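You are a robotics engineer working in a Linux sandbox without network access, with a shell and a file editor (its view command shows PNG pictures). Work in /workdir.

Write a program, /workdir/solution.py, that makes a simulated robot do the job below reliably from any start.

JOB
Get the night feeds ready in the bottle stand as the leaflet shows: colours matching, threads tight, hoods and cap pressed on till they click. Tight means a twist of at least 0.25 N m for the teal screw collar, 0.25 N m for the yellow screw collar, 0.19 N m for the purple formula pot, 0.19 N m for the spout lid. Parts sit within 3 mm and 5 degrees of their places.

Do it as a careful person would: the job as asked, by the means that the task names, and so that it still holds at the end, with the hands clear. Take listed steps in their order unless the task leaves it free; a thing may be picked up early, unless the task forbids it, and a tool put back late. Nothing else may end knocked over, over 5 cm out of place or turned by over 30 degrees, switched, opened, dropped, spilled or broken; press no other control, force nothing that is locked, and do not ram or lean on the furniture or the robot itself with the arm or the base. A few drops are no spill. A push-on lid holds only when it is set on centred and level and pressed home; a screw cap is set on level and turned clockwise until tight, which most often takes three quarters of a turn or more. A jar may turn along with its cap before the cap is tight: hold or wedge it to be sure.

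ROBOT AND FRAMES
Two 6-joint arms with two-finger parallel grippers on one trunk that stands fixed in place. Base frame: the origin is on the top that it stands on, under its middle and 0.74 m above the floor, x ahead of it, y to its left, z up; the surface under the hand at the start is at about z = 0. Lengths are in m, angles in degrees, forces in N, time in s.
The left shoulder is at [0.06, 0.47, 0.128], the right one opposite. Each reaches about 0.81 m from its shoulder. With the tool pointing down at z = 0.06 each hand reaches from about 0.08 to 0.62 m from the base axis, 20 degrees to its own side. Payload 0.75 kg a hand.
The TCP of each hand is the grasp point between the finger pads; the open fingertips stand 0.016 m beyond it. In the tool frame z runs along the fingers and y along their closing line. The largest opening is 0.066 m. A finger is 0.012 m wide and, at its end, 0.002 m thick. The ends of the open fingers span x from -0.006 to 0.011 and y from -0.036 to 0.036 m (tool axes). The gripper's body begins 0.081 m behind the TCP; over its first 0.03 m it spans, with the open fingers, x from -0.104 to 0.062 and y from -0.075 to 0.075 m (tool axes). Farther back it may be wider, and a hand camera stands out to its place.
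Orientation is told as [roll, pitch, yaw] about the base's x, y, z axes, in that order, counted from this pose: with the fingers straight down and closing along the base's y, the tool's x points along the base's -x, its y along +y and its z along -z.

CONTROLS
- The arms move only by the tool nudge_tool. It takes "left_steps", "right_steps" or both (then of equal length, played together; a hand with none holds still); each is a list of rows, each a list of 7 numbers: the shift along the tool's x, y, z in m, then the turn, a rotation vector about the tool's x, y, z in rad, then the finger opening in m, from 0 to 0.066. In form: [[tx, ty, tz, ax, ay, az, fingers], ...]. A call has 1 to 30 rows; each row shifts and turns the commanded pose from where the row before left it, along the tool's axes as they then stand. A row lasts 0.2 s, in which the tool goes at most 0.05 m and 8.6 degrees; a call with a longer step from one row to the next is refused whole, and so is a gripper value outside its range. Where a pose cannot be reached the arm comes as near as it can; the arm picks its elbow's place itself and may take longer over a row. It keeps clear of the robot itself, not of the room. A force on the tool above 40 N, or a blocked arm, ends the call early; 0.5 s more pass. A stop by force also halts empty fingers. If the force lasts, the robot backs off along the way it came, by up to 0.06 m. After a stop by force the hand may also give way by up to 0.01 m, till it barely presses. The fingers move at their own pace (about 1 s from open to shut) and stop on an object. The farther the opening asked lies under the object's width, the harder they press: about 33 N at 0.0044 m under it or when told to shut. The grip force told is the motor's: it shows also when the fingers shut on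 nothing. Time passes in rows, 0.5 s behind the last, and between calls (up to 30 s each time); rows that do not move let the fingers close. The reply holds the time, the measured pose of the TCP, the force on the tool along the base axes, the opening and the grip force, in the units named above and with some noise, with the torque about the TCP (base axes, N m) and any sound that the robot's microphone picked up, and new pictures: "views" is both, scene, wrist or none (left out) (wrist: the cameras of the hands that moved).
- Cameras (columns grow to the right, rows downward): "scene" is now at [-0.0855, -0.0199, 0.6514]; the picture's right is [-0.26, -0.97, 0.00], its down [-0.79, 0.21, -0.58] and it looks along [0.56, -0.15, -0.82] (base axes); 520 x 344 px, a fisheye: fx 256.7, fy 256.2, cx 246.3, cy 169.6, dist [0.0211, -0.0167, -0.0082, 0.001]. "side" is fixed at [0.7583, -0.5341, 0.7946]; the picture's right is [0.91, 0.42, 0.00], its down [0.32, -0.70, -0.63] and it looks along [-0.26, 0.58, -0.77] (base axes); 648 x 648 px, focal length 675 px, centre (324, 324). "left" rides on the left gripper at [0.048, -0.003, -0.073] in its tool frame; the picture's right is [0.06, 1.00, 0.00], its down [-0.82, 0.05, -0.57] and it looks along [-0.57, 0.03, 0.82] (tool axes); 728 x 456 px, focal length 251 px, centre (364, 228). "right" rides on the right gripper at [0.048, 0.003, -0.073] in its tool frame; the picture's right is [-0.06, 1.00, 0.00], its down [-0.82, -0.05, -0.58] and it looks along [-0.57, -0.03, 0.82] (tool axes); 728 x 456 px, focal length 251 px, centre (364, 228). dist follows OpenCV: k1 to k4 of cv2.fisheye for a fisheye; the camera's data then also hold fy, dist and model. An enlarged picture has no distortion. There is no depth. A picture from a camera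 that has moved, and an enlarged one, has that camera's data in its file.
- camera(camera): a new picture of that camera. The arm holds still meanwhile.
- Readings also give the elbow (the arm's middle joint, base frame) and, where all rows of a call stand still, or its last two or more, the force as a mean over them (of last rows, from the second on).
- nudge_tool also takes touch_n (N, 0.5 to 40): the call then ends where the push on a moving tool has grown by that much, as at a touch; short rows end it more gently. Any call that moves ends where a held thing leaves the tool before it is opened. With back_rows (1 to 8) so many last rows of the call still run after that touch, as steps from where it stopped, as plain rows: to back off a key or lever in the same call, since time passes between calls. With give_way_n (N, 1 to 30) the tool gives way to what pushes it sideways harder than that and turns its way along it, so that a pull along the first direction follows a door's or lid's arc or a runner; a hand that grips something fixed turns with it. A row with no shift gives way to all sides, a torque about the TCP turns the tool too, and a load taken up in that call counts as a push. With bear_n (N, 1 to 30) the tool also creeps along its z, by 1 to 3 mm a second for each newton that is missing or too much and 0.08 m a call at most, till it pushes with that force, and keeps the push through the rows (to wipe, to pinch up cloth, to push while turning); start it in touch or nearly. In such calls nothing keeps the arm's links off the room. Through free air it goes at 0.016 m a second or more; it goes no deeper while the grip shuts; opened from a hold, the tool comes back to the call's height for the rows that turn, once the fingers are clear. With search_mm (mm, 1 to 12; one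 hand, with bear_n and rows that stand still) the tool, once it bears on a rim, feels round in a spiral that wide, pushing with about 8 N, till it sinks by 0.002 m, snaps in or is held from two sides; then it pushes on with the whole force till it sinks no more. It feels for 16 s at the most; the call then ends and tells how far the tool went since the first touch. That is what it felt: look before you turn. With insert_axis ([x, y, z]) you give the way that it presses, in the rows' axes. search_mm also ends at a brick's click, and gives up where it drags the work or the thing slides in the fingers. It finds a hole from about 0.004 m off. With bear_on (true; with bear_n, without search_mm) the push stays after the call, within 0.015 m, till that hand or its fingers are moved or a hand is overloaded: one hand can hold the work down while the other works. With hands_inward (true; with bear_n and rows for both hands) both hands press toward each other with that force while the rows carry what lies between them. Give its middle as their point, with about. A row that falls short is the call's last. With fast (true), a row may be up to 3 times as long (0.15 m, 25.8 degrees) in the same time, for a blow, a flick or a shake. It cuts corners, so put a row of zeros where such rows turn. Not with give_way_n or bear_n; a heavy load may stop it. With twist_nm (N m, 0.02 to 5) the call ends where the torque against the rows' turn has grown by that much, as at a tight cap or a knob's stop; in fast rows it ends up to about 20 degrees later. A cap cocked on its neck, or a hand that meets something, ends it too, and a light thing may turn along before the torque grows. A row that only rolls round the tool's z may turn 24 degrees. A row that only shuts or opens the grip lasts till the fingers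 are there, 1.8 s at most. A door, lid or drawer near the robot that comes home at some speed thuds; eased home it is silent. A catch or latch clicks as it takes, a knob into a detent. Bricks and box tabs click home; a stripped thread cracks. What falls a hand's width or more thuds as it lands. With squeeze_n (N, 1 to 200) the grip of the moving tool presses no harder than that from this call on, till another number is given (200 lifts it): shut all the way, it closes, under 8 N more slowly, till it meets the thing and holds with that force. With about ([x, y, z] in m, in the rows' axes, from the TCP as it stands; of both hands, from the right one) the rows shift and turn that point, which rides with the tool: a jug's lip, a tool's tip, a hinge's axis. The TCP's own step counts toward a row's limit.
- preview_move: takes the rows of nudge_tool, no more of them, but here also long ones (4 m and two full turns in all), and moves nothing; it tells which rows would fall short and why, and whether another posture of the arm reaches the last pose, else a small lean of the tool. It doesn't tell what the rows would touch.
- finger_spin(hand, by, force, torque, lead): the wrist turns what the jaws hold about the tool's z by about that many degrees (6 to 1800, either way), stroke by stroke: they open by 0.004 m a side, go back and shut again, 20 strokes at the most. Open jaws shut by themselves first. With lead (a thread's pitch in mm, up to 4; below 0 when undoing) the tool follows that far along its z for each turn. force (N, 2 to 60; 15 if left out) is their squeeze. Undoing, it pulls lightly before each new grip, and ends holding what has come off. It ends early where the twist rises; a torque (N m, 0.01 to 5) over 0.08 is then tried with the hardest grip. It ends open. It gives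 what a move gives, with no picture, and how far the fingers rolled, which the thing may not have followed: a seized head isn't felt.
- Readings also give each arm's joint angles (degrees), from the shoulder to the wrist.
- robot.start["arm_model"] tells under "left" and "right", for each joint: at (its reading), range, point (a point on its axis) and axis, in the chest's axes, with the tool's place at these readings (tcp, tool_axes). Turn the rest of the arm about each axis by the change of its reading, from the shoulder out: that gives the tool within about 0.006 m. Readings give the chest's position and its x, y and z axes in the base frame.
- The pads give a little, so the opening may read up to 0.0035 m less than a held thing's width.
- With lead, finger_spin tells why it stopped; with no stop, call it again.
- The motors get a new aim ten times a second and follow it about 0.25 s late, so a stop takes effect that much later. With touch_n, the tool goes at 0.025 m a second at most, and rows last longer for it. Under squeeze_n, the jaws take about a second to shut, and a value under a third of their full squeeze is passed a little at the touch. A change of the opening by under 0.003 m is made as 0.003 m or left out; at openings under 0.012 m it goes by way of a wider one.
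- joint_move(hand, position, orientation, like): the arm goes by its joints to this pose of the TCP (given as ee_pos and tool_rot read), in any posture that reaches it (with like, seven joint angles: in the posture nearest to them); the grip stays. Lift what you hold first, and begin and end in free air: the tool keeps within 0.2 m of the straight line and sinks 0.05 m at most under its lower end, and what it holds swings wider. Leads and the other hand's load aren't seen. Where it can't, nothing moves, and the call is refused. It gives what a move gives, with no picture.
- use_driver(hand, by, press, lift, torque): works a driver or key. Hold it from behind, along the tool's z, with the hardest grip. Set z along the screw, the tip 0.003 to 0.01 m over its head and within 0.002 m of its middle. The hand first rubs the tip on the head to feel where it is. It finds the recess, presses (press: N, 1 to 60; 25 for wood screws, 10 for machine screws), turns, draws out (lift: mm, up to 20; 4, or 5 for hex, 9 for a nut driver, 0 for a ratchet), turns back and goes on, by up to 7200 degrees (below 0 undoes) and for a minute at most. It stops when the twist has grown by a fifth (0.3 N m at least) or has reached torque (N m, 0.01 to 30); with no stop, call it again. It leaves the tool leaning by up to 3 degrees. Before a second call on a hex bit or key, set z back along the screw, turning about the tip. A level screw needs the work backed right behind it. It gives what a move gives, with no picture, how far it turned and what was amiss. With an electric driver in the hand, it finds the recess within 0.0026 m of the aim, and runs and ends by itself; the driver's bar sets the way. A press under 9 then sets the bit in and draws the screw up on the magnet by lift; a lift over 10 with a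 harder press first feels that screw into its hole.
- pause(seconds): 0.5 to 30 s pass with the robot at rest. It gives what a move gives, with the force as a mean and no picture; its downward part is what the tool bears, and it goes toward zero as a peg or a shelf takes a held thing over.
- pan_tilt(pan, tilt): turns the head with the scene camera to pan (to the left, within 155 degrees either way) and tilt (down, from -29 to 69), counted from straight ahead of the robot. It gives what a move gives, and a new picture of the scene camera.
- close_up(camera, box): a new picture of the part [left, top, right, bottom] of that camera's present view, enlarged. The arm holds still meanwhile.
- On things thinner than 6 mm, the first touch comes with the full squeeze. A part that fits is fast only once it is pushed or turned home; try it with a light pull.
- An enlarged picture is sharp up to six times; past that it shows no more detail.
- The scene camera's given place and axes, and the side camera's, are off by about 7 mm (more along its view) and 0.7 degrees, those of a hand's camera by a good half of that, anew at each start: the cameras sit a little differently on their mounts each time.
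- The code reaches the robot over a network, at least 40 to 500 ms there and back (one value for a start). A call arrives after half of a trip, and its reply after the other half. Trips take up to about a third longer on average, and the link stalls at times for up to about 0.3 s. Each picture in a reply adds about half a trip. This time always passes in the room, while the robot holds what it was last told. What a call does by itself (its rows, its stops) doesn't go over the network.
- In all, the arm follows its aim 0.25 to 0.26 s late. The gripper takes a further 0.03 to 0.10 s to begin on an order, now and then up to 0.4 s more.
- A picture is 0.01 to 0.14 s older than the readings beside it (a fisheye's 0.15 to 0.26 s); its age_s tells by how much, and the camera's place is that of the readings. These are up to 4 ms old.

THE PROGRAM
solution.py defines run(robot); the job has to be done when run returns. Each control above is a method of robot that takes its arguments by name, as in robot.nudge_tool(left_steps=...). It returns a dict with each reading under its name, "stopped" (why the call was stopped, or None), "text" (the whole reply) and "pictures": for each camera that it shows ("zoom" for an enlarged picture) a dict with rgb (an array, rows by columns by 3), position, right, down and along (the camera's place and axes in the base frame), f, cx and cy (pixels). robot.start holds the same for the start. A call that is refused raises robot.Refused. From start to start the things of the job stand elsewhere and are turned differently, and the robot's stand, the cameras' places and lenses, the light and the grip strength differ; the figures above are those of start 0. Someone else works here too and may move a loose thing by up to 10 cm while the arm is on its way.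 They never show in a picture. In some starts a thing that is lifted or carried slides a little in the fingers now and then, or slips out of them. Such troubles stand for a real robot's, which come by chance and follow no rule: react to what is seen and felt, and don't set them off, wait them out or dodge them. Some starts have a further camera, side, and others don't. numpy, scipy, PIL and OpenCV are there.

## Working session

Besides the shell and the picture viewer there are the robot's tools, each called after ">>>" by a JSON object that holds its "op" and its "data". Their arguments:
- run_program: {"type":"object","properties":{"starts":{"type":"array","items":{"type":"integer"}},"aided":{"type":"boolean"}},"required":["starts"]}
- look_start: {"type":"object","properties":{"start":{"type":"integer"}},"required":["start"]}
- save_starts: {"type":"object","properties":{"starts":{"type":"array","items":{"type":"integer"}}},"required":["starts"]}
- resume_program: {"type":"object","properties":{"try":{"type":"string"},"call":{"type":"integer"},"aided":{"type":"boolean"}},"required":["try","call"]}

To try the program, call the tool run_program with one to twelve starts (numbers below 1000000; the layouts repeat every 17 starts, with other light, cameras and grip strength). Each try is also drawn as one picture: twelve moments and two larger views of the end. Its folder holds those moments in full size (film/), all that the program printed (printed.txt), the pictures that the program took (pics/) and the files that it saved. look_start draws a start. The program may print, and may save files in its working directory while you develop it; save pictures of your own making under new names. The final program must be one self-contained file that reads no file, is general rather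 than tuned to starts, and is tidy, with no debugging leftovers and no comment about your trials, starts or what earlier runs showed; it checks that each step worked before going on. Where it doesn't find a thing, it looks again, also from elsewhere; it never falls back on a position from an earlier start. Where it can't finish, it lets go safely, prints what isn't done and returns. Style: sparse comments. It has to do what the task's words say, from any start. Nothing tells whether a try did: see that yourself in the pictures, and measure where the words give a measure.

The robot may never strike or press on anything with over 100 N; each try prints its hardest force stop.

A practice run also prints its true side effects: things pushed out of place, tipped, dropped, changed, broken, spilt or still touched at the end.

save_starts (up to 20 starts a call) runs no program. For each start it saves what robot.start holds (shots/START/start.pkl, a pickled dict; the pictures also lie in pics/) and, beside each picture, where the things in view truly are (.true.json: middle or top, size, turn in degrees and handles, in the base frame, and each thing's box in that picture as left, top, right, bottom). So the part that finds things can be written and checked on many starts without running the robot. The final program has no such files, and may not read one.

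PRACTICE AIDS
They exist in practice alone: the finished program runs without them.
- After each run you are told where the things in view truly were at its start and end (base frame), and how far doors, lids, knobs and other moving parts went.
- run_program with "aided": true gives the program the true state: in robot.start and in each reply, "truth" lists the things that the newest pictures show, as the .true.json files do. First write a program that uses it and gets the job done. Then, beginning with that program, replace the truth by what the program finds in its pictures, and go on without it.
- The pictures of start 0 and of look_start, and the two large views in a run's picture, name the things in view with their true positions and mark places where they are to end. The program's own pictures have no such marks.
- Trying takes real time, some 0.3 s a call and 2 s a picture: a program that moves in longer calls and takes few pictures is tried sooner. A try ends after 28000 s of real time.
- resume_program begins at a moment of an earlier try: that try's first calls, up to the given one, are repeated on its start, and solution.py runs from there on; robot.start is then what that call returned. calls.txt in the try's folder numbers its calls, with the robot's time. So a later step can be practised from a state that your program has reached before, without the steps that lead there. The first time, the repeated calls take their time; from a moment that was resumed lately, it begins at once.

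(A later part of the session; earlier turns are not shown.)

View /workdir/dev/m.png

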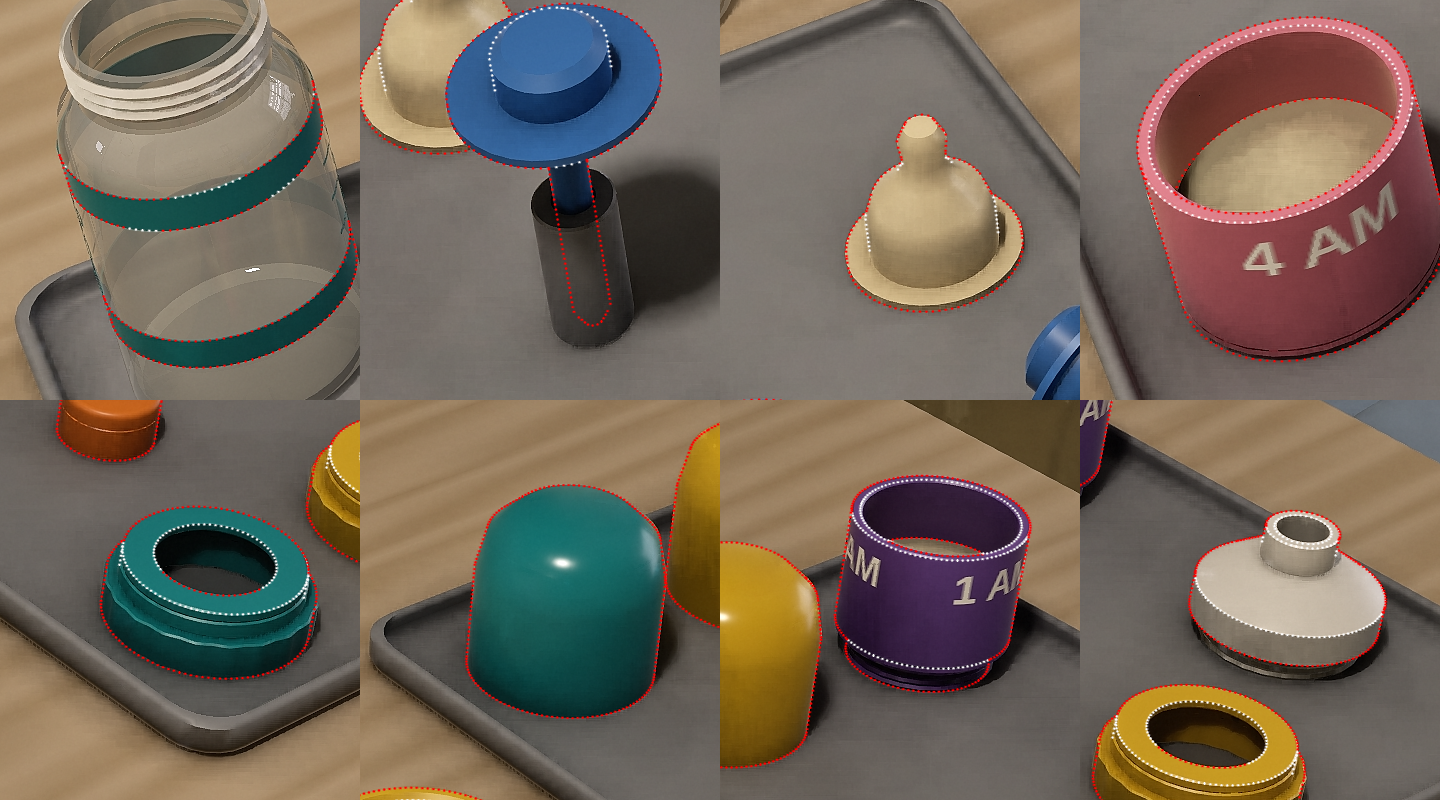

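```bash
cd /workdir && ls -la . dev runs && wc -l dev/*.py
```

```text
.:
total 40
drwxr-xr-x  7 agent agent 4096 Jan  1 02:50 .
drwxr-xr-x 22 root  root  4096 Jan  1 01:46 ..
drwxr-xr-x  2 agent agent 4096 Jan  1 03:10 dev
drwxr-xr-x  2 agent agent 4096 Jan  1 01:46 pics
drwxr-xr-x 13 agent agent 4096 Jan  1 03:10 runs
drwxr-xr-x 19 agent agent 4096 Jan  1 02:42 shots
-rw-r--r--  1 agent agent 7700 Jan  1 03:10 solution.py
drwxr-xr-x  3 agent agent 4096 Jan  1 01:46 start0

dev:
total 16144
drwxr-xr-x 2 agent agent    4096 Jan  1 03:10 .
drwxr-xr-x 7 agent agent    4096 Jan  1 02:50 ..
-rw-r--r-- 1 agent agent  490125 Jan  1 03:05 cal0.pkl
-rw-r--r-- 1 agent agent    2044 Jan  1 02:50 e1.py
-rw-r--r-- 1 agent agent     672 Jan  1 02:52 e2.py
-rw-r--r-- 1 agent agent    1559 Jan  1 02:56 e3.py
-rw-r--r-- 1 agent agent    1536 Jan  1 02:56 e3m.py
-rw-r--r-- 1 agent agent    1266 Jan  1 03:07 e4m.py
-rw-r--r-- 1 agent agent    1209 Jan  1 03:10 e5m.py
-rw-r--r-- 1 agent agent     760 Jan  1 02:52 ecommon.py
-rw-r--r-- 1 agent agent    5267 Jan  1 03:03 fit0.py
-rw-r--r-- 1 agent agent    5127 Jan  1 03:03 geom.py
-rw-r--r-- 1 agent agent    3353 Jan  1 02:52 kin.py
-rw-r--r-- 1 agent agent    1279 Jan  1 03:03 logs.py
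-rw-r--r-- 1 agent agent 1484500 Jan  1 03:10 m.png
-rw-r--r-- 1 agent agent 1491071 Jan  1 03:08 m2.png
-rw-r--r-- 1 agent agent     543 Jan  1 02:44 mont.py
-rw-r--r-- 1 agent agent  457512 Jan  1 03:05 o0.png
-rw-r--r-- 1 agent agent  410336 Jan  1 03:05 o1.png
-rw-r--r-- 1 agent agent  443745 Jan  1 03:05 o10.png
-rw-r--r-- 1 agent agent  380245 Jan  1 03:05 o11.png
-rw-r--r-- 1 agent agent  393117 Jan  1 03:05 o12.png
-rw-r--r-- 1 agent agent  353837 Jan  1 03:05 o13.png
-rw-r--r-- 1 agent agent  410448 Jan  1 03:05 o14.png
-rw-r--r-- 1 agent agent  400214 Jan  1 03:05 o15.png
-rw-r--r-- 1 agent agent  439748 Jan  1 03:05 o2.png
-rw-r--r-- 1 agent agent  364812 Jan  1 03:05 o3.png
-rw-r--r-- 1 agent agent  390414 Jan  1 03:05 o4.png
-rw-r--r-- 1 agent agent  353843 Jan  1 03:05 o5.png
-rw-r--r-- 1 agent agent  387694 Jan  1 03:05 o6.png
-rw-r--r-- 1 agent agent  334400 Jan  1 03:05 o7.png
-rw-r--r-- 1 agent agent  453635 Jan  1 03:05 o8.png
-rw-r--r-- 1 agent agent  387709 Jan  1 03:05 o9.png
-rw-r--r-- 1 agent agent    1097 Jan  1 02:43 overview.py
-rw-r--r-- 1 agent agent    1365 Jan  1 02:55 plot.py
-rw-r--r-- 1 agent agent     819 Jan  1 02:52 rec.py
-rw-r--r-- 1 agent agent    5565 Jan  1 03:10 refine.py
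-rw-r--r-- 1 agent agent     939 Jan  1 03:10 shapes0.py
-rw-r--r-- 1 agent agent 3445130 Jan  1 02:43 side0.png
-rw-r--r-- 1 agent agent 3114212 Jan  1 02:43 side1.png
-rw-r--r-- 1 agent agent     499 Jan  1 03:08 t.py
-rw-r--r-- 1 agent agent     579 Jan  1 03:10 t2.py

runs:
total 52
drwxr-xr-x 13 agent agent 4096 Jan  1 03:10 .
drwxr-xr-x  7 agent agent 4096 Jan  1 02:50 ..
drwxr-xr-x  3 agent agent 4096 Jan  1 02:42 002_start1
drwxr-xr-x  4 agent agent 4096 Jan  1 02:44 003_start11
drwxr-xr-x  4 agent agent 4096 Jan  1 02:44 004_start11
drwxr-xr-x  4 agent agent 4096 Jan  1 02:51 005_start11
drwxr-xr-x  4 agent agent 4096 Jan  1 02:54 006_start11
drwxr-xr-x  4 agent agent 4096 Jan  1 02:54 006_start5
drwxr-xr-x  4 agent agent 4096 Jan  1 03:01 007_start11
drwxr-xr-x  4 agent agent 4096 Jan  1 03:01 007_start15
drwxr-xr-x  4 agent agent 4096 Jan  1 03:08 008_start7
drwxr-xr-x  4 agent agent 4096 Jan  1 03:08 008_start9
drwxr-xr-x  4 agent agent 4096 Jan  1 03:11 009_start9
   34 dev/e1.py
   11 dev/e2.py
   31 dev/e3.py
   25 dev/e3m.py
   16 dev/e4m.py
   16 dev/e5m.py
   18 dev/ecommon.py
   88 dev/fit0.py
  111 dev/geom.py
  105 dev/kin.py
   19 dev/logs.py
   11 dev/mont.py
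   20 dev/overview.py
   21 dev/plot.py
   20 dev/rec.py
   82 dev/refine.py
   13 dev/shapes0.py
    8 dev/t.py
   10 dev/t2.py
  659 total
```

```bash
cd /workdir && cat dev/kin.py dev/rec.py dev/ecommon.py dev/e3.py
```

```text
import math
import numpy as np
from scipy.spatial.transform import Rotation

R_DOWN = np.diag([-1.0, 1.0, -1.0])
UP = np.array([0.0, 0.0, 1.0])
UPPER, FORE, HAND, BEND = 0.30585, 0.30, 0.1997, math.atan2(0.05955, 0.3)
LIMITS = np.radians([[-175, 175], [-104, 70], [2, 178], [-175, 175], [-105, 126], [-175, 175]])
SHOULDER = {"left": np.array([0.06, 0.47, 0.128]), "right": np.array([0.06, -0.47, 0.128])}
MIRROR = {"left": np.array([-1.0, 1, 1, -1, 1, -1]), "right": np.ones(6)}


def unit(v):
    v = np.asarray(v, float)
    return v / max(np.linalg.norm(v), 1e-12)


def rot(v):
    x, y, z = v
    a = math.sqrt(x * x + y * y + z * z)
    K = np.array([[0, -z, y], [z, 0, -x], [-y, x, 0]], float)
    if a < 1e-9:
        return np.eye(3) + K
    return np.eye(3) + math.sin(a) / a * K + (1 - math.cos(a)) / (a * a) * (K @ K)


def rotvec(R):
    return Rotation.from_matrix(R).as_rotvec()


def pose(R=None, p=(0, 0, 0)):
    T = np.eye(4)
    if R is not None:
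        T[:3, :3] = R
    T[:3, 3] = p
    return T


def inv(T):
    return pose(T[:3, :3].T, -T[:3, :3].T @ T[:3, 3])


def from_rpy(rpy):
    return Rotation.from_euler("xyz", rpy, degrees=True).as_matrix() @ R_DOWN


def to_rpy(R):
    return Rotation.from_matrix(R @ R_DOWN).as_euler("xyz", degrees=True)


def lean(azimuth, tilt, roll=0.0):
    """Tool axes: fingers point toward the azimuth, tilt from straight down, camera on the low side."""
    return rot((0, 0, azimuth)) @ rot((0, -tilt, 0)) @ R_DOWN @ rot((0, 0, roll))


def chain(hand, q):
    """Points on the six joint axes, the axes, and the tool pose."""
    A = rot((0, 0, q[0]))
    B = A @ rot((0, q[1], 0))
    C = B @ rot((0, q[2], 0))
    D = C @ rot((0, 0, q[3]))
    E = D @ rot((0, q[4], 0))
    F = E @ rot((0, 0, q[5]))
    s = SHOULDER[hand]
    e = s + B @ (UPPER * math.sin(BEND), 0, UPPER * math.cos(BEND))
    w = e + FORE * C[:, 2]
    points = np.array([s, s, e, w, w, w])
    axes = np.array([UP, A[:, 1], B[:, 1], C[:, 2], D[:, 1], E[:, 2]])
    return points, axes, pose(F, w + HAND * F[:, 2])


def fk(hand, q):
    return chain(hand, q)[2]


def jacobian(hand, q):
    points, axes, T = chain(hand, q)
    return np.vstack([np.cross(axes, T[:3, 3] - points).T, axes.T])


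def ik(hand, T, near=None):
    """Joint angles for a tool pose (elbow up), or None."""
    v = T[:3, 3] - HAND * T[:3, 2] - SHOULDER[hand]
    d = np.linalg.norm(v)
    if not 0.12 < d < UPPER + FORE - 1e-4:
        return None
    az = math.atan2(v[1], v[0])
    fold = math.acos((d * d - UPPER ** 2 - FORE ** 2) / (2 * UPPER * FORE))
    q1 = math.atan2(math.hypot(v[0], v[1]), v[2]) - math.atan2(FORE * math.sin(fold), UPPER + FORE * math.cos(fold)) - BEND
    q2 = fold + BEND
    M = (rot((0, 0, az)) @ rot((0, q1 + q2, 0))).T @ T[:3, :3]
    q4 = math.acos(min(1.0, max(-1.0, M[2, 2])))
    q3, q5 = math.atan2(M[1, 2], M[0, 2]), math.atan2(M[2, 1], -M[2, 0])
    ref = np.zeros(6) if near is None else near
    best = None
    for a, b, c in ((q3, q4, q5), (q3 + math.pi, -q4, q5 + math.pi)):
        q = np.array([az, q1, q2, wrap(a), b, wrap(c)])
        if np.all(q >= LIMITS[:, 0]) and np.all(q <= LIMITS[:, 1]):
            if best is None or np.abs(q - ref)[3:].sum() < np.abs(best - ref)[3:].sum():
                best = q
    return best


def wrap(a):
    return (a + math.pi) % (2 * math.pi) - math.pi
import pickle, time, cv2
class Rec:
    def __init__(s, robot):
        s.r=robot; s.start=robot.start; s.Refused=robot.Refused; s.log=[]; s.n=0
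        s.log.append((0,'start',{},s.strip(robot.start),0))
    def strip(s,r):
        d=dict(r); d['pictures']={c:{k:(v if k!='rgb' else cv2.imencode('.png',v)[1]) for k,v in p.items()} for c,p in r.get('pictures',{}).items()}
        return d
    def __getattr__(s,name):
        f=getattr(s.r,name)
        def g(**kw):
            t=time.time(); s.n+=1
            try: r=f(**kw)
            except s.r.Refused as e:
                s.log.append((s.n,name,kw,{'refused':str(e)},time.time()-t)); raise
            s.log.append((s.n,name,kw,s.strip(r),time.time()-t))
            return r
        return g
    def save(s):
        pickle.dump(s.log,open('log.pkl','wb'))
def run(robot):
    robot=Rec(robot)
    try: main(robot)
    finally: robot.save()
def T_of(r,h): return pose(from_rpy(r[h+'_tool_rot']),r[h+'_ee_pos'])
CMD={}
def jm(robot,h,p,az,tilt,roll=0):
    R=lean(math.radians(az),math.radians(tilt),math.radians(roll))
    r=robot.joint_move(hand=h,position=list(map(float,p)),orientation=list(map(float,to_rpy(R))))
    CMD[h]=pose(R,p)
    return r
def rows_to(h,T,gap,n=1):
    out=[]; T0=CMD[h]; D=inv(T0)@T; w=rotvec(D[:3,:3])
    n=max(n,int(np.ceil(max(np.linalg.norm(D[:3,3])/0.04,np.linalg.norm(w)/0.13))))
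    for i in range(n):
        Ti=T0@pose(rot(w*(i+1)/n),D[:3,3]*(i+1)/n); d=inv(CMD[h])@Ti
        out.append([float(x) for x in list(d[:3,3])+list(rotvec(d[:3,:3]))+[gap]]); CMD[h]=Ti
    return out
def sag(h,q):
    P,A,T=chain(h,q); u=np.array([math.cos(q[0]),math.sin(q[0]),0])
    re,rw,rt=[(p-P[0])@u for p in (P[2],P[3],T[:3,3])]
    b1=1.0*re+1.25*rw+0.75*rt
    bias=np.radians([0,b1,1.45*(rt-re),0,0.08+1.2*(rt-rw),0]); band=np.radians([.28,.6*b1,.4,.12,.08,.25])
    return bias,band
Q={}
def goq(robot,h,q,gap=0.066,**kw):
    q0=Q[h]; n=int(np.ceil(max(np.abs(q-q0).sum()/0.14,np.linalg.norm(fk(h,q)[:3,3]-fk(h,q0)[:3,3])/0.03,1)))
    rows=[]; s=np.sign(q-q0)
    for i in range(n):
        qi=q0+(q-q0)*(i+1)/n; b,w=sag(h,qi); rows+=rows_to(h,fk(h,qi-b+s*w),gap)
    rows+=[[0,0,0,0,0,0,gap]]*2
    while rows:
        r=robot.nudge_tool(**{h+'_steps':rows[:30]},**(kw if len(rows)<=30 else {})); rows=rows[30:]
    Q[h]=ik(h,T_of(r,h),q); r['goal']=q
    return r
def go(robot,h,p,az,tilt,**kw):
    return goq(robot,h,ik(h,pose(lean(math.radians(az),math.radians(tilt)),p),Q[h]),**kw)
def init(robot):
    for h in('left','right'):
        r=robot.start; T=T_of(r,h); q=ik(h,T,np.radians(np.delete(r[h+'_joint angles'],2))*MIRROR[h]); Q[h]=q
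        CMD[h]=fk(h,q-sag(h,q)[0])
def park(robot,h):
    s=1 if h=='left' else -1
    r=go(robot,h,[0.36,0.55*s,0.27],15*s,10)
    return jm(robot,h,[0.36,0.55*s,0.28],15*s,10)
def zoom_at(robot,h,pic,p,w):
    d=np.array(p)-pic['position']; z=d@pic['along']; u=pic['cx']+pic['f']*(d@pic['right'])/z; v=pic['cy']+pic['f']*(d@pic['down'])/z
    hh=w*456/728; u=np.clip(u,w/2,728-w/2); v=np.clip(v,hh/2,456-hh/2)
    return robot.close_up(camera=h,box=[int(u-w/2),int(v-hh/2),int(u+w/2),int(v+hh/2)])
```

```bash
cd /workdir && cat dev/geom.py dev/fit0.py dev/shapes0.py dev/logs.py dev/plot.py dev/mont.py
```

```text
import cv2
from kin import *


class Shape:
    """A solid of revolution. Rows are (radius mm, height mm, flags); the outline runs outward
    along the foot, up the outside and in over the top. 'e' marks a visible crease; 'c' (clear),
    'p' (plate) and 'x' (unknown) give the following strip another finish than the part's colour."""

    def __init__(self, rows):
        self.pts = np.array([r[:2] for r in rows], float) / 1000
        flags = [r[2] if len(r) > 2 else "" for r in rows]
        self.crease = np.array(["e" in f for f in flags])
        self.finish = [next((k for k in "cpx" if k in f), "") for f in flags[:-1]]
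        self.clear = np.array([f == "c" for f in self.finish])
        self.own = np.array([f == "" for f in self.finish])
        d = np.diff(self.pts, axis=0)
        self.length = np.hypot(*d.T)
        self.normal = np.c_[d[:, 1], -d[:, 0]] / self.length[:, None]
        self.radius, self.height = self.pts.max(0)
        self.bound = math.hypot(self.radius, self.height / 2)

    def cast(self, c, d):
        """Nearest hit of rays c + t d (own frame) with the opaque strips: t and strip."""
        p, n = self.pts, self.normal
        nr, nz = n[:, 0], n[:, 1]
        k = nr * p[:-1, 0] + nz * (p[:-1, 1] - c[2])
        dz = d[:, 2:3]
        a = nr ** 2 * (d[:, 0:1] ** 2 + d[:, 1:2] ** 2) - (nz * dz) ** 2
        b = nr ** 2 * (d[:, :2] @ c[:2])[:, None] + k * nz * dz
        e = nr ** 2 * (c[:2] @ c[:2]) - k ** 2
        flat = np.abs(nr) < 1e-6
        with np.errstate(all="ignore"):
            root = np.where(flat, 0.0, np.sqrt(b * b - a * e))
            t = np.stack([(-b - root) / a, (-b + root) / a])
            r = np.hypot(c[0] + t * d[:, 0:1], c[1] + t * d[:, 1:2]) - p[:-1, 0]
            z = c[2] + t * dz - p[:-1, 1]
            s = z * nr - r * nz
            ok = (t > 0) & (s >= 0) & (s <= self.length) & (np.abs(r * nr + z * nz) < 1e-6) & ~self.clear
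        t = np.where(ok, t, np.inf).min(0)
        return t.min(1), t.argmin(1)

    def edges(self, c, step):
        """Points and tangents of the outline and creases as seen from c (own frame)."""
        p, n = self.pts, self.normal
        rho, phi = max(math.hypot(c[0], c[1]), 1e-6), math.atan2(c[1], c[0])
        base = n[:, 1] * (c[2] - p[:-1, 1]) - n[:, 0] * p[:-1, 0]
        X, D, S = [], [], []
        for i in range(len(p)):
            i0, i1 = max(i - 1, 0), min(i, len(n) - 1)
            if p[i, 0] < 1e-4 or not (self.own[i0] or self.own[i1]):
                continue
            m = max(12, int(2 * math.pi * p[i, 0] / step))
            a = (np.arange(m) + 0.5) * 2 * math.pi / m
            f0 = n[i0, 0] * rho * np.cos(a) + base[i0]
            f1 = n[i1, 0] * rho * np.cos(a) + base[i1]
            convex = n[i0, 0] * n[i1, 1] - n[i0, 1] * n[i1, 0] > -1e-9
            keep = (f0 * f1 < 0) & convex
            if self.crease[i] or self.own[i0] != self.own[i1]:
                keep |= (f0 > 0) & (f1 > 0)
            a = a[keep] + phi
            X.append(np.c_[p[i, 0] * np.cos(a), p[i, 0] * np.sin(a), np.full(len(a), p[i, 1])])
            D.append(np.c_[-np.sin(a), np.cos(a), np.zeros(len(a))])
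            S.append(np.full(len(a), float(i)))
        for i in np.nonzero((n[:, 0] > 1e-3) & self.own)[0]:
            k = -base[i] / (n[i, 0] * rho)
            m = int(self.length[i] / step + 0.6)
            if abs(k) >= 1 or m == 0:
                continue
            s = (np.arange(m) + 0.5) / m
            r, z = (p[i] + s[:, None] * (p[i + 1] - p[i])).T
            for a in (phi + math.acos(k), phi - math.acos(k)):
                X.append(np.c_[r * math.cos(a), r * math.sin(a), z])
                D.append(np.tile([-n[i, 1] * math.cos(a), -n[i, 1] * math.sin(a), n[i, 0]], (m, 1)))
                S.append(i + s)
        return np.vstack(X), np.vstack(D), np.concatenate(S)


def upright(axis):
    """The least rotation that takes z to this axis."""
    v = np.cross(UP, axis)
    s = np.linalg.norm(v)
    return rot((v / s if s > 1e-9 else np.array([1.0, 0, 0])) * math.atan2(s, axis[2]))


def between(a, b):
    v = np.cross(a, b)
    return unit(v) * math.atan2(np.linalg.norm(v), a @ b)


class Picture:
    def __init__(self, data):
        self.rgb = data["rgb"]
        self.f, self.centre = float(data["f"]), np.array([data["cx"], data["cy"]], float) - 0.5
        u, _, vt = np.linalg.svd(np.array([data["right"], data["down"], data["along"]], float).T)
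        self.told = pose(u @ vt, data["position"])
        self.size = np.array(self.rgb.shape[1::-1])
        self.img = cv2.GaussianBlur(self.rgb.astype(np.float32), (0, 0), 0.7)

    def project(self, X):
        return self.centre + self.f * X[..., :2] / np.maximum(X[..., 2:], 1e-3)

    def rays(self, uv):
        return np.concatenate([(uv - self.centre) / self.f, np.ones(uv.shape[:-1] + (1,))], -1)

    def inside(self, uv, margin=0):
        return np.all((uv >= margin) & (uv <= self.size - 1 - margin), -1)

    def sample(self, uv):
        uv = uv.astype(np.float32)
        return cv2.remap(self.img, uv[..., 0], uv[..., 1], cv2.INTER_LINEAR, borderMode=cv2.BORDER_REPLICATE)
from geom import *
# hue (deg), half width, least saturation, most saturation
HUES={'teal':(175,25,.35,1.1),'yellow':(43,10,.68,1.1),'pink':(347,18,.33,.85),'purple':(280,35,.25,1.1),'orange':(20,9,.68,1.1),'blue':(214,20,.4,1.1),'cream':(42,7,.25,.6),'white':(40,180,-1,.22)}
def member(C,col):
    s=C.shape; hsv=cv2.cvtColor(np.ascontiguousarray(C.reshape(-1,1,3)/255,dtype=np.float32),cv2.COLOR_RGB2HSV).reshape(s)
    h,w,s0,s1=HUES[col]; f=lambda x:np.clip(x+.5,0,1)
    m=f((w-np.abs((hsv[...,0]-h+180)%360-180))/8)*f((hsv[...,1]-s0)/.12)*f((s1-hsv[...,1])/.12)*f((hsv[...,2]-.11)/.06)
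    if col=='white': m=m*f((hsv[...,2]-.55)/.15)
    return m
def outline(pic,things,which,step_px=5):
    """things: (shape, colour, T in camera frame)"""
    out=[]
    invs=[inv(T) for _,_,T in things]
    for k in which:
        sh,col,T=things[k]; mid=T[:3,3]+T[:3,2]*sh.height/2
        if mid[2]<0.02 or not pic.inside(pic.project(mid),-sh.bound*pic.f/mid[2]*1.5): continue
        X,D,S=sh.edges(invs[k][:3,3],max(step_px*mid[2]/pic.f,0.0015))
        Xc=X@T[:3,:3].T+T[:3,3]; uv=pic.project(Xc); t=pic.project(Xc+1e-4*D@T[:3,:3].T)-uv
        t/=np.linalg.norm(t,axis=1,keepdims=True)+1e-12; n=np.c_[t[:,1],-t[:,0]]
        ok=pic.inside(uv,4)&(Xc[:,2]>0.02)
        if ok.sum()<3: continue
        X,Xc,uv,n,S=X[ok],Xc[ok],uv[ok],n[ok],S[ok]
        off=np.maximum(0.0004*pic.f/Xc[:,2:],0.6)
        d=pic.rays(np.vstack([uv-off*n,uv+off*n,uv])); depth=np.full(len(d),np.inf); who=np.full(len(d),-1); own=np.zeros(len(d),bool)
        d[2*len(uv):]*=1
        for j,(s2,c2,T2) in enumerate(things):
            m2=T2[:3,3]+T2[:3,2]*s2.height/2; du=d/np.linalg.norm(d,axis=1,keepdims=True)
            sel=np.nonzero(np.linalg.norm(np.cross(du,m2),axis=1)<s2.bound*1.02)[0]
            if not len(sel): continue
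            tt,seg=s2.cast(invs[j][:3,3],d[sel]@T2[:3,:3]); b=tt<depth[sel]
            depth[sel[b]]=tt[b]; who[sel[b]]=j; own[sel[b]]=s2.own[seg[b]]&(c2==col)
        N=len(uv); vis=depth[2*N:]>Xc[:,2]-0.0015
        a,b=own[:N],own[N:2*N]; vis&=((who[:N]==k)&a)|((who[N:2*N]==k)&b)
        n=np.where((b&~a)[:,None],-n,n)
        if vis.sum(): out.append(dict(k=k,X=X[vis],uv=uv[vis],n=n[vis],inner=(a&b)[vis],S=S[vis],col=col))
    return out
def scores(pic,o,L):
    t=np.arange(-L-3,L+4.); n=o['n']; tan=np.c_[-n[:,1],n[:,0]]
    base=o['uv'][:,None]+t[None,:,None]*n[:,None]
    C=sum(pic.sample(base+s*tan[:,None]) for s in(-1.2,0,1.2))/3
    m=member(C,o['col']); dark=C.max(-1)<32
    G=np.linalg.norm(C[:,2:]-C[:,:-2],axis=-1)[:,2:-2]/2
    mi=np.maximum(m[:,:-6],m[:,1:-5]); mo=np.minimum(m[:,6:],m[:,5:-1])
    lvl=C.max(-1)[:,3:-3]
    g=G/(0.03*lvl+2)
    w=np.where(o['inner'][:,None],0.4*mi*mo,mi*(1.03-mo)*np.where(dark[:,6:],0.1,1))
    peak=np.zeros_like(G,bool); peak[:,1:-1]=(G[:,1:-1]>=G[:,:-2])&(G[:,1:-1]>G[:,2:])
    sub=np.zeros_like(G); sub[:,1:-1]=0.5*(G[:,:-2]-G[:,2:])/np.minimum(G[:,:-2]-2*G[:,1:-1]+G[:,2:],-1e-6)
    return t[3:-3]+np.clip(sub,-.5,.5),w*peak*g*g/(1+g*g)*pic.inside(base[:,3:-3],1)
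def coarse(pic,O,L):
    sh=np.mgrid[-L:L+1:2,-L:L+1:2].reshape(2,-1).T; tot=np.zeros(len(sh))
    for o in O:
        M=cv2.GaussianBlur(member(pic.img,o['col']),(0,0),1.5); s=~o['inner']
        for sg in(1,-1):
            P=np.round(o['uv'][s]-sg*4*o['n'][s]).astype(int)[:,None]+sh[None]; ok=pic.inside(P)
            P=np.clip(P,0,pic.size-1); tot+=sg*(M[P[...,1],P[...,0]]*ok).sum(0)
    return sh[tot.argmax()]
def draw(pic,O,scale=1):
    im=cv2.resize(np.ascontiguousarray(pic.rgb[...,::-1]),None,fx=scale,fy=scale,interpolation=cv2.INTER_CUBIC)
    for o in O:
        for p,i in zip(o['uv'],o['inner']):
            cv2.circle(im,tuple(np.round(((p+.5)*scale-.5)*16).astype(int)),10,(255,255,255) if i else (0,0,255),-1,cv2.LINE_AA,4)
    return im
def fit_camera(pic,world,C,sig=(16,10,6,4,3,2,1.5,1.2),co=40):
    """world: (shape, colour, T); returns the camera pose"""
    C=C.copy(); C0=C.copy()
    cam=lambda C:[(s,c,inv(C)@T) for s,c,T in world]
    use=[k for k,w in enumerate(world) if w[1] not in('cream','white')]
    if co:
        O=outline(pic,cam(C),use)
        if not O: return None,0,None
        s=coarse(pic,O,co); u=np.vstack([o['uv'] for o in O]).mean(0)
        C[:3,:3]=C[:3,:3]@rot(between(unit(pic.rays(u+s)),unit(pic.rays(u))))
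    for sg in sig:
        th=cam(C); O=outline(pic,th,use); E=[]
        if not O: return None,0,None
        for o in O:
            t,w=scores(pic,o,int(2.5*sg+2)); E.append((o,t,w,world[o['k']][2]))
        for it in range(3):
            H=np.diag([1/.02**2]*3+[1/.08**2]*3); D=inv(C)@C0; g=H@np.r_[D[:3,3],rotvec(D[:3,:3])]; tot=0
            for o,t,w,T in E:
                A=inv(C)@T; Xc=o['X']@A[:3,:3].T+A[:3,3]; cur=((pic.project(Xc)-o['uv'])*o['n']).sum(1)
                p=w*np.exp(-.5*((t-cur[:,None])/sg)**2); ww=p.sum(1); r=(p*(t-cur[:,None])).sum(1)/(ww+1e-9); ww=ww/(ww+.15)
                a=pic.f/Xc[:,2:]*np.c_[o['n'],-(o['n']*Xc[:,:2]).sum(1)/Xc[:,2]]
                J=-np.c_[a,np.cross(Xc,a)]; W=ww/(sg*sg*2)
                H+=J.T@(J*W[:,None]); g+=J.T@(W*r); tot+=ww.sum(); o['r']=r; o['w']=ww
            x=np.linalg.solve(H,g); C=C@pose(rot(x[3:]),x[:3])
    return C,tot/sum(len(o['uv']) for o in O),(O,np.linalg.inv(H))
from geom import *
ROWS = {
 'ring': [(28,10),(31.7,10),(31.7,28),(29.5,28),(28,26.5,'e'),(28,10,'p'),(0,10)],
 'bottle': [(0,0,'c'),(24,0,'c'),(27,3,'c'),(27,24),(27,32,'c'),(27,65),(27,74,'c'),(27,76,'c'),(20,86,'c'),(20,100,'c'),(18,100)],
 'collar': [(22,0),(27.6,0),(27.6,11),(24.4,11),(24.4,19,'e'),(15.9,19,'e'),(15.9,17)],
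 'hood': [(25,0),(28,0),(28,34),(26.5,42),(22,49),(13,53.5),(0,54)],
 'pink': [(0,0),(27,0),(27,42,'e'),(24,42,'e'),(24,24,'x'),(0,27)],
 'purple': [(0,0),(23,0),(23,8),(27,8),(27,50,'e'),(24,50,'e'),(24,32,'x'),(0,35)],
 'lid': [(0,0,'x'),(23,0,'x'),(23,8,'x'),(27,8),(27,18,'e'),(11,29),(11,38,'e'),(8,38,'e'),(8,28)],
 'cap': [(11,0),(14,0),(14,14.5),(12.5,16),(0,16)],
 'teat': [(12,0),(21,0),(21,2),(15.4,2),(15.4,12),(13.8,18.6),(9,24),(5,27),(5,31),(5.8,36),(3.8,40),(0,40)],
 'vent': [(0,0),(2,0),(3.8,4),(3.8,62),(14,62),(16.5,66),(16.5,69),(21,69),(21,71),(11.5,71),(11.5,78.7),(9.6,81),(0,81)],
}
import pickle,cv2,numpy as np
def load(run):
    log=pickle.load(open(f'/workdir/runs/{run}/log.pkl','rb'))
    for l in log:
        for p in l[3].get('pictures',{}).values(): p['rgb']=cv2.imdecode(p['rgb'],1)
    return log
def bgr(p): return np.ascontiguousarray(p['rgb'][...,::-1])
from geom import *
KIND={'teal feeding bottle':('bottle','teal'),'yellow feeding bottle':('bottle','yellow'),'vent tube':('vent','blue'),'silicone teat':('teat','cream'),'pink formula pot':('pink','pink'),
 'purple formula pot':('purple','purple'),'teal screw collar':('collar','teal'),'yellow screw collar':('collar','yellow'),'teal bottle hood':('hood','teal'),'yellow bottle hood':('hood','yellow'),'spout lid':('lid','white'),'spout cap':('cap','orange')}
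def truth_world(truth,SH,pitch=0.08,lying=False):
    W=[]
    for t in truth:
        if t['name']=='bottle stand':
            a=np.radians(t['yaw']); u=np.array([np.cos(a),np.sin(a),0]); c=np.array(t['centre']); c[2]=t['foot_top_z'][0]
            for k,col in((-1,'teal'),(0,'pink'),(1,'yellow')): W.append((SH['ring'],col,pose(None,c+k*pitch*u)))
        elif t['name'] in KIND and t['tilt']<3:
            k,col=KIND[t['name']]; c=np.array(t['centre']); c[2]=t['foot_top_z'][0]; W.append((SH[k],col,pose(None,c)))
    return W
import cv2,numpy as np
COL=[(200,0,0),(0,0,220),(0,150,0),(0,140,255),(160,0,160),(140,140,0),(0,0,0)]
def panel(series,title='',w=240,h=200,dots=False,equal=False):
    im=np.full((h,w,3),255,np.uint8)
    X=np.concatenate([np.asarray(s[0],float) for s in series]);Y=np.concatenate([np.asarray(s[1],float) for s in series])
    x0,x1,y0,y1=np.nanmin(X),np.nanmax(X)+1e-9,np.nanmin(Y),np.nanmax(Y)+1e-9
    f=lambda x,y:(int(8+(x-x0)/(x1-x0)*(w-16)),int(h-16-(y-y0)/(y1-y0)*(h-34)))
    if y0<0<y1: cv2.line(im,f(x0,0),f(x1,0),(200,200,200))
    if x0<0<x1: cv2.line(im,f(0,y0),f(0,y1),(200,200,200))
    for s,c in zip(series,COL*5):
        P=[f(x,y) for x,y in zip(*s[:2]) if np.isfinite(x+y)]
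        if not dots: cv2.polylines(im,[np.array(P)],False,c,1,cv2.LINE_AA)
        for p in P: cv2.circle(im,p,1,c,-1)
    cv2.putText(im,f'{title} y[{y0:.3g},{y1:.3g}]',(2,11),0,0.38,(0,0,0)); cv2.putText(im,f'x[{x0:.3g},{x1:.3g}]',(2,h-3),0,0.38,(0,0,0))
    cv2.rectangle(im,(0,0),(w-1,h-1),(0,0,0))
    return im
def grid(ims,cols,out):
    ims=list(ims); h=max(i.shape[0] for i in ims); w=max(i.shape[1] for i in ims)
    ims=[cv2.copyMakeBorder(i,0,h-i.shape[0],0,w-i.shape[1],cv2.BORDER_CONSTANT) for i in ims]
    while len(ims)%cols: ims.append(np.zeros_like(ims[0]))
    cv2.imwrite(out,np.vstack([np.hstack(ims[i:i+cols]) for i in range(0,len(ims),cols)]))
import sys
from PIL import Image
def mont(files,out,cols=2,size=None):
    ims=[Image.open(f).convert('RGB') if isinstance(f,str) else f for f in files]
    if size: ims=[im.resize((size,int(im.height*size/im.width)),Image.LANCZOS) for im in ims]
    w=max(i.width for i in ims);h=max(i.height for i in ims)
    W=Image.new('RGB',(w*cols,h*((len(ims)+cols-1)//cols)))
    for i,im in enumerate(ims): W.paste(im,(i%cols*w,i//cols*h))
    W.save(out)
if __name__=='__main__':
    mont(sys.argv[4:],sys.argv[1],int(sys.argv[2]),int(sys.argv[3]))
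```

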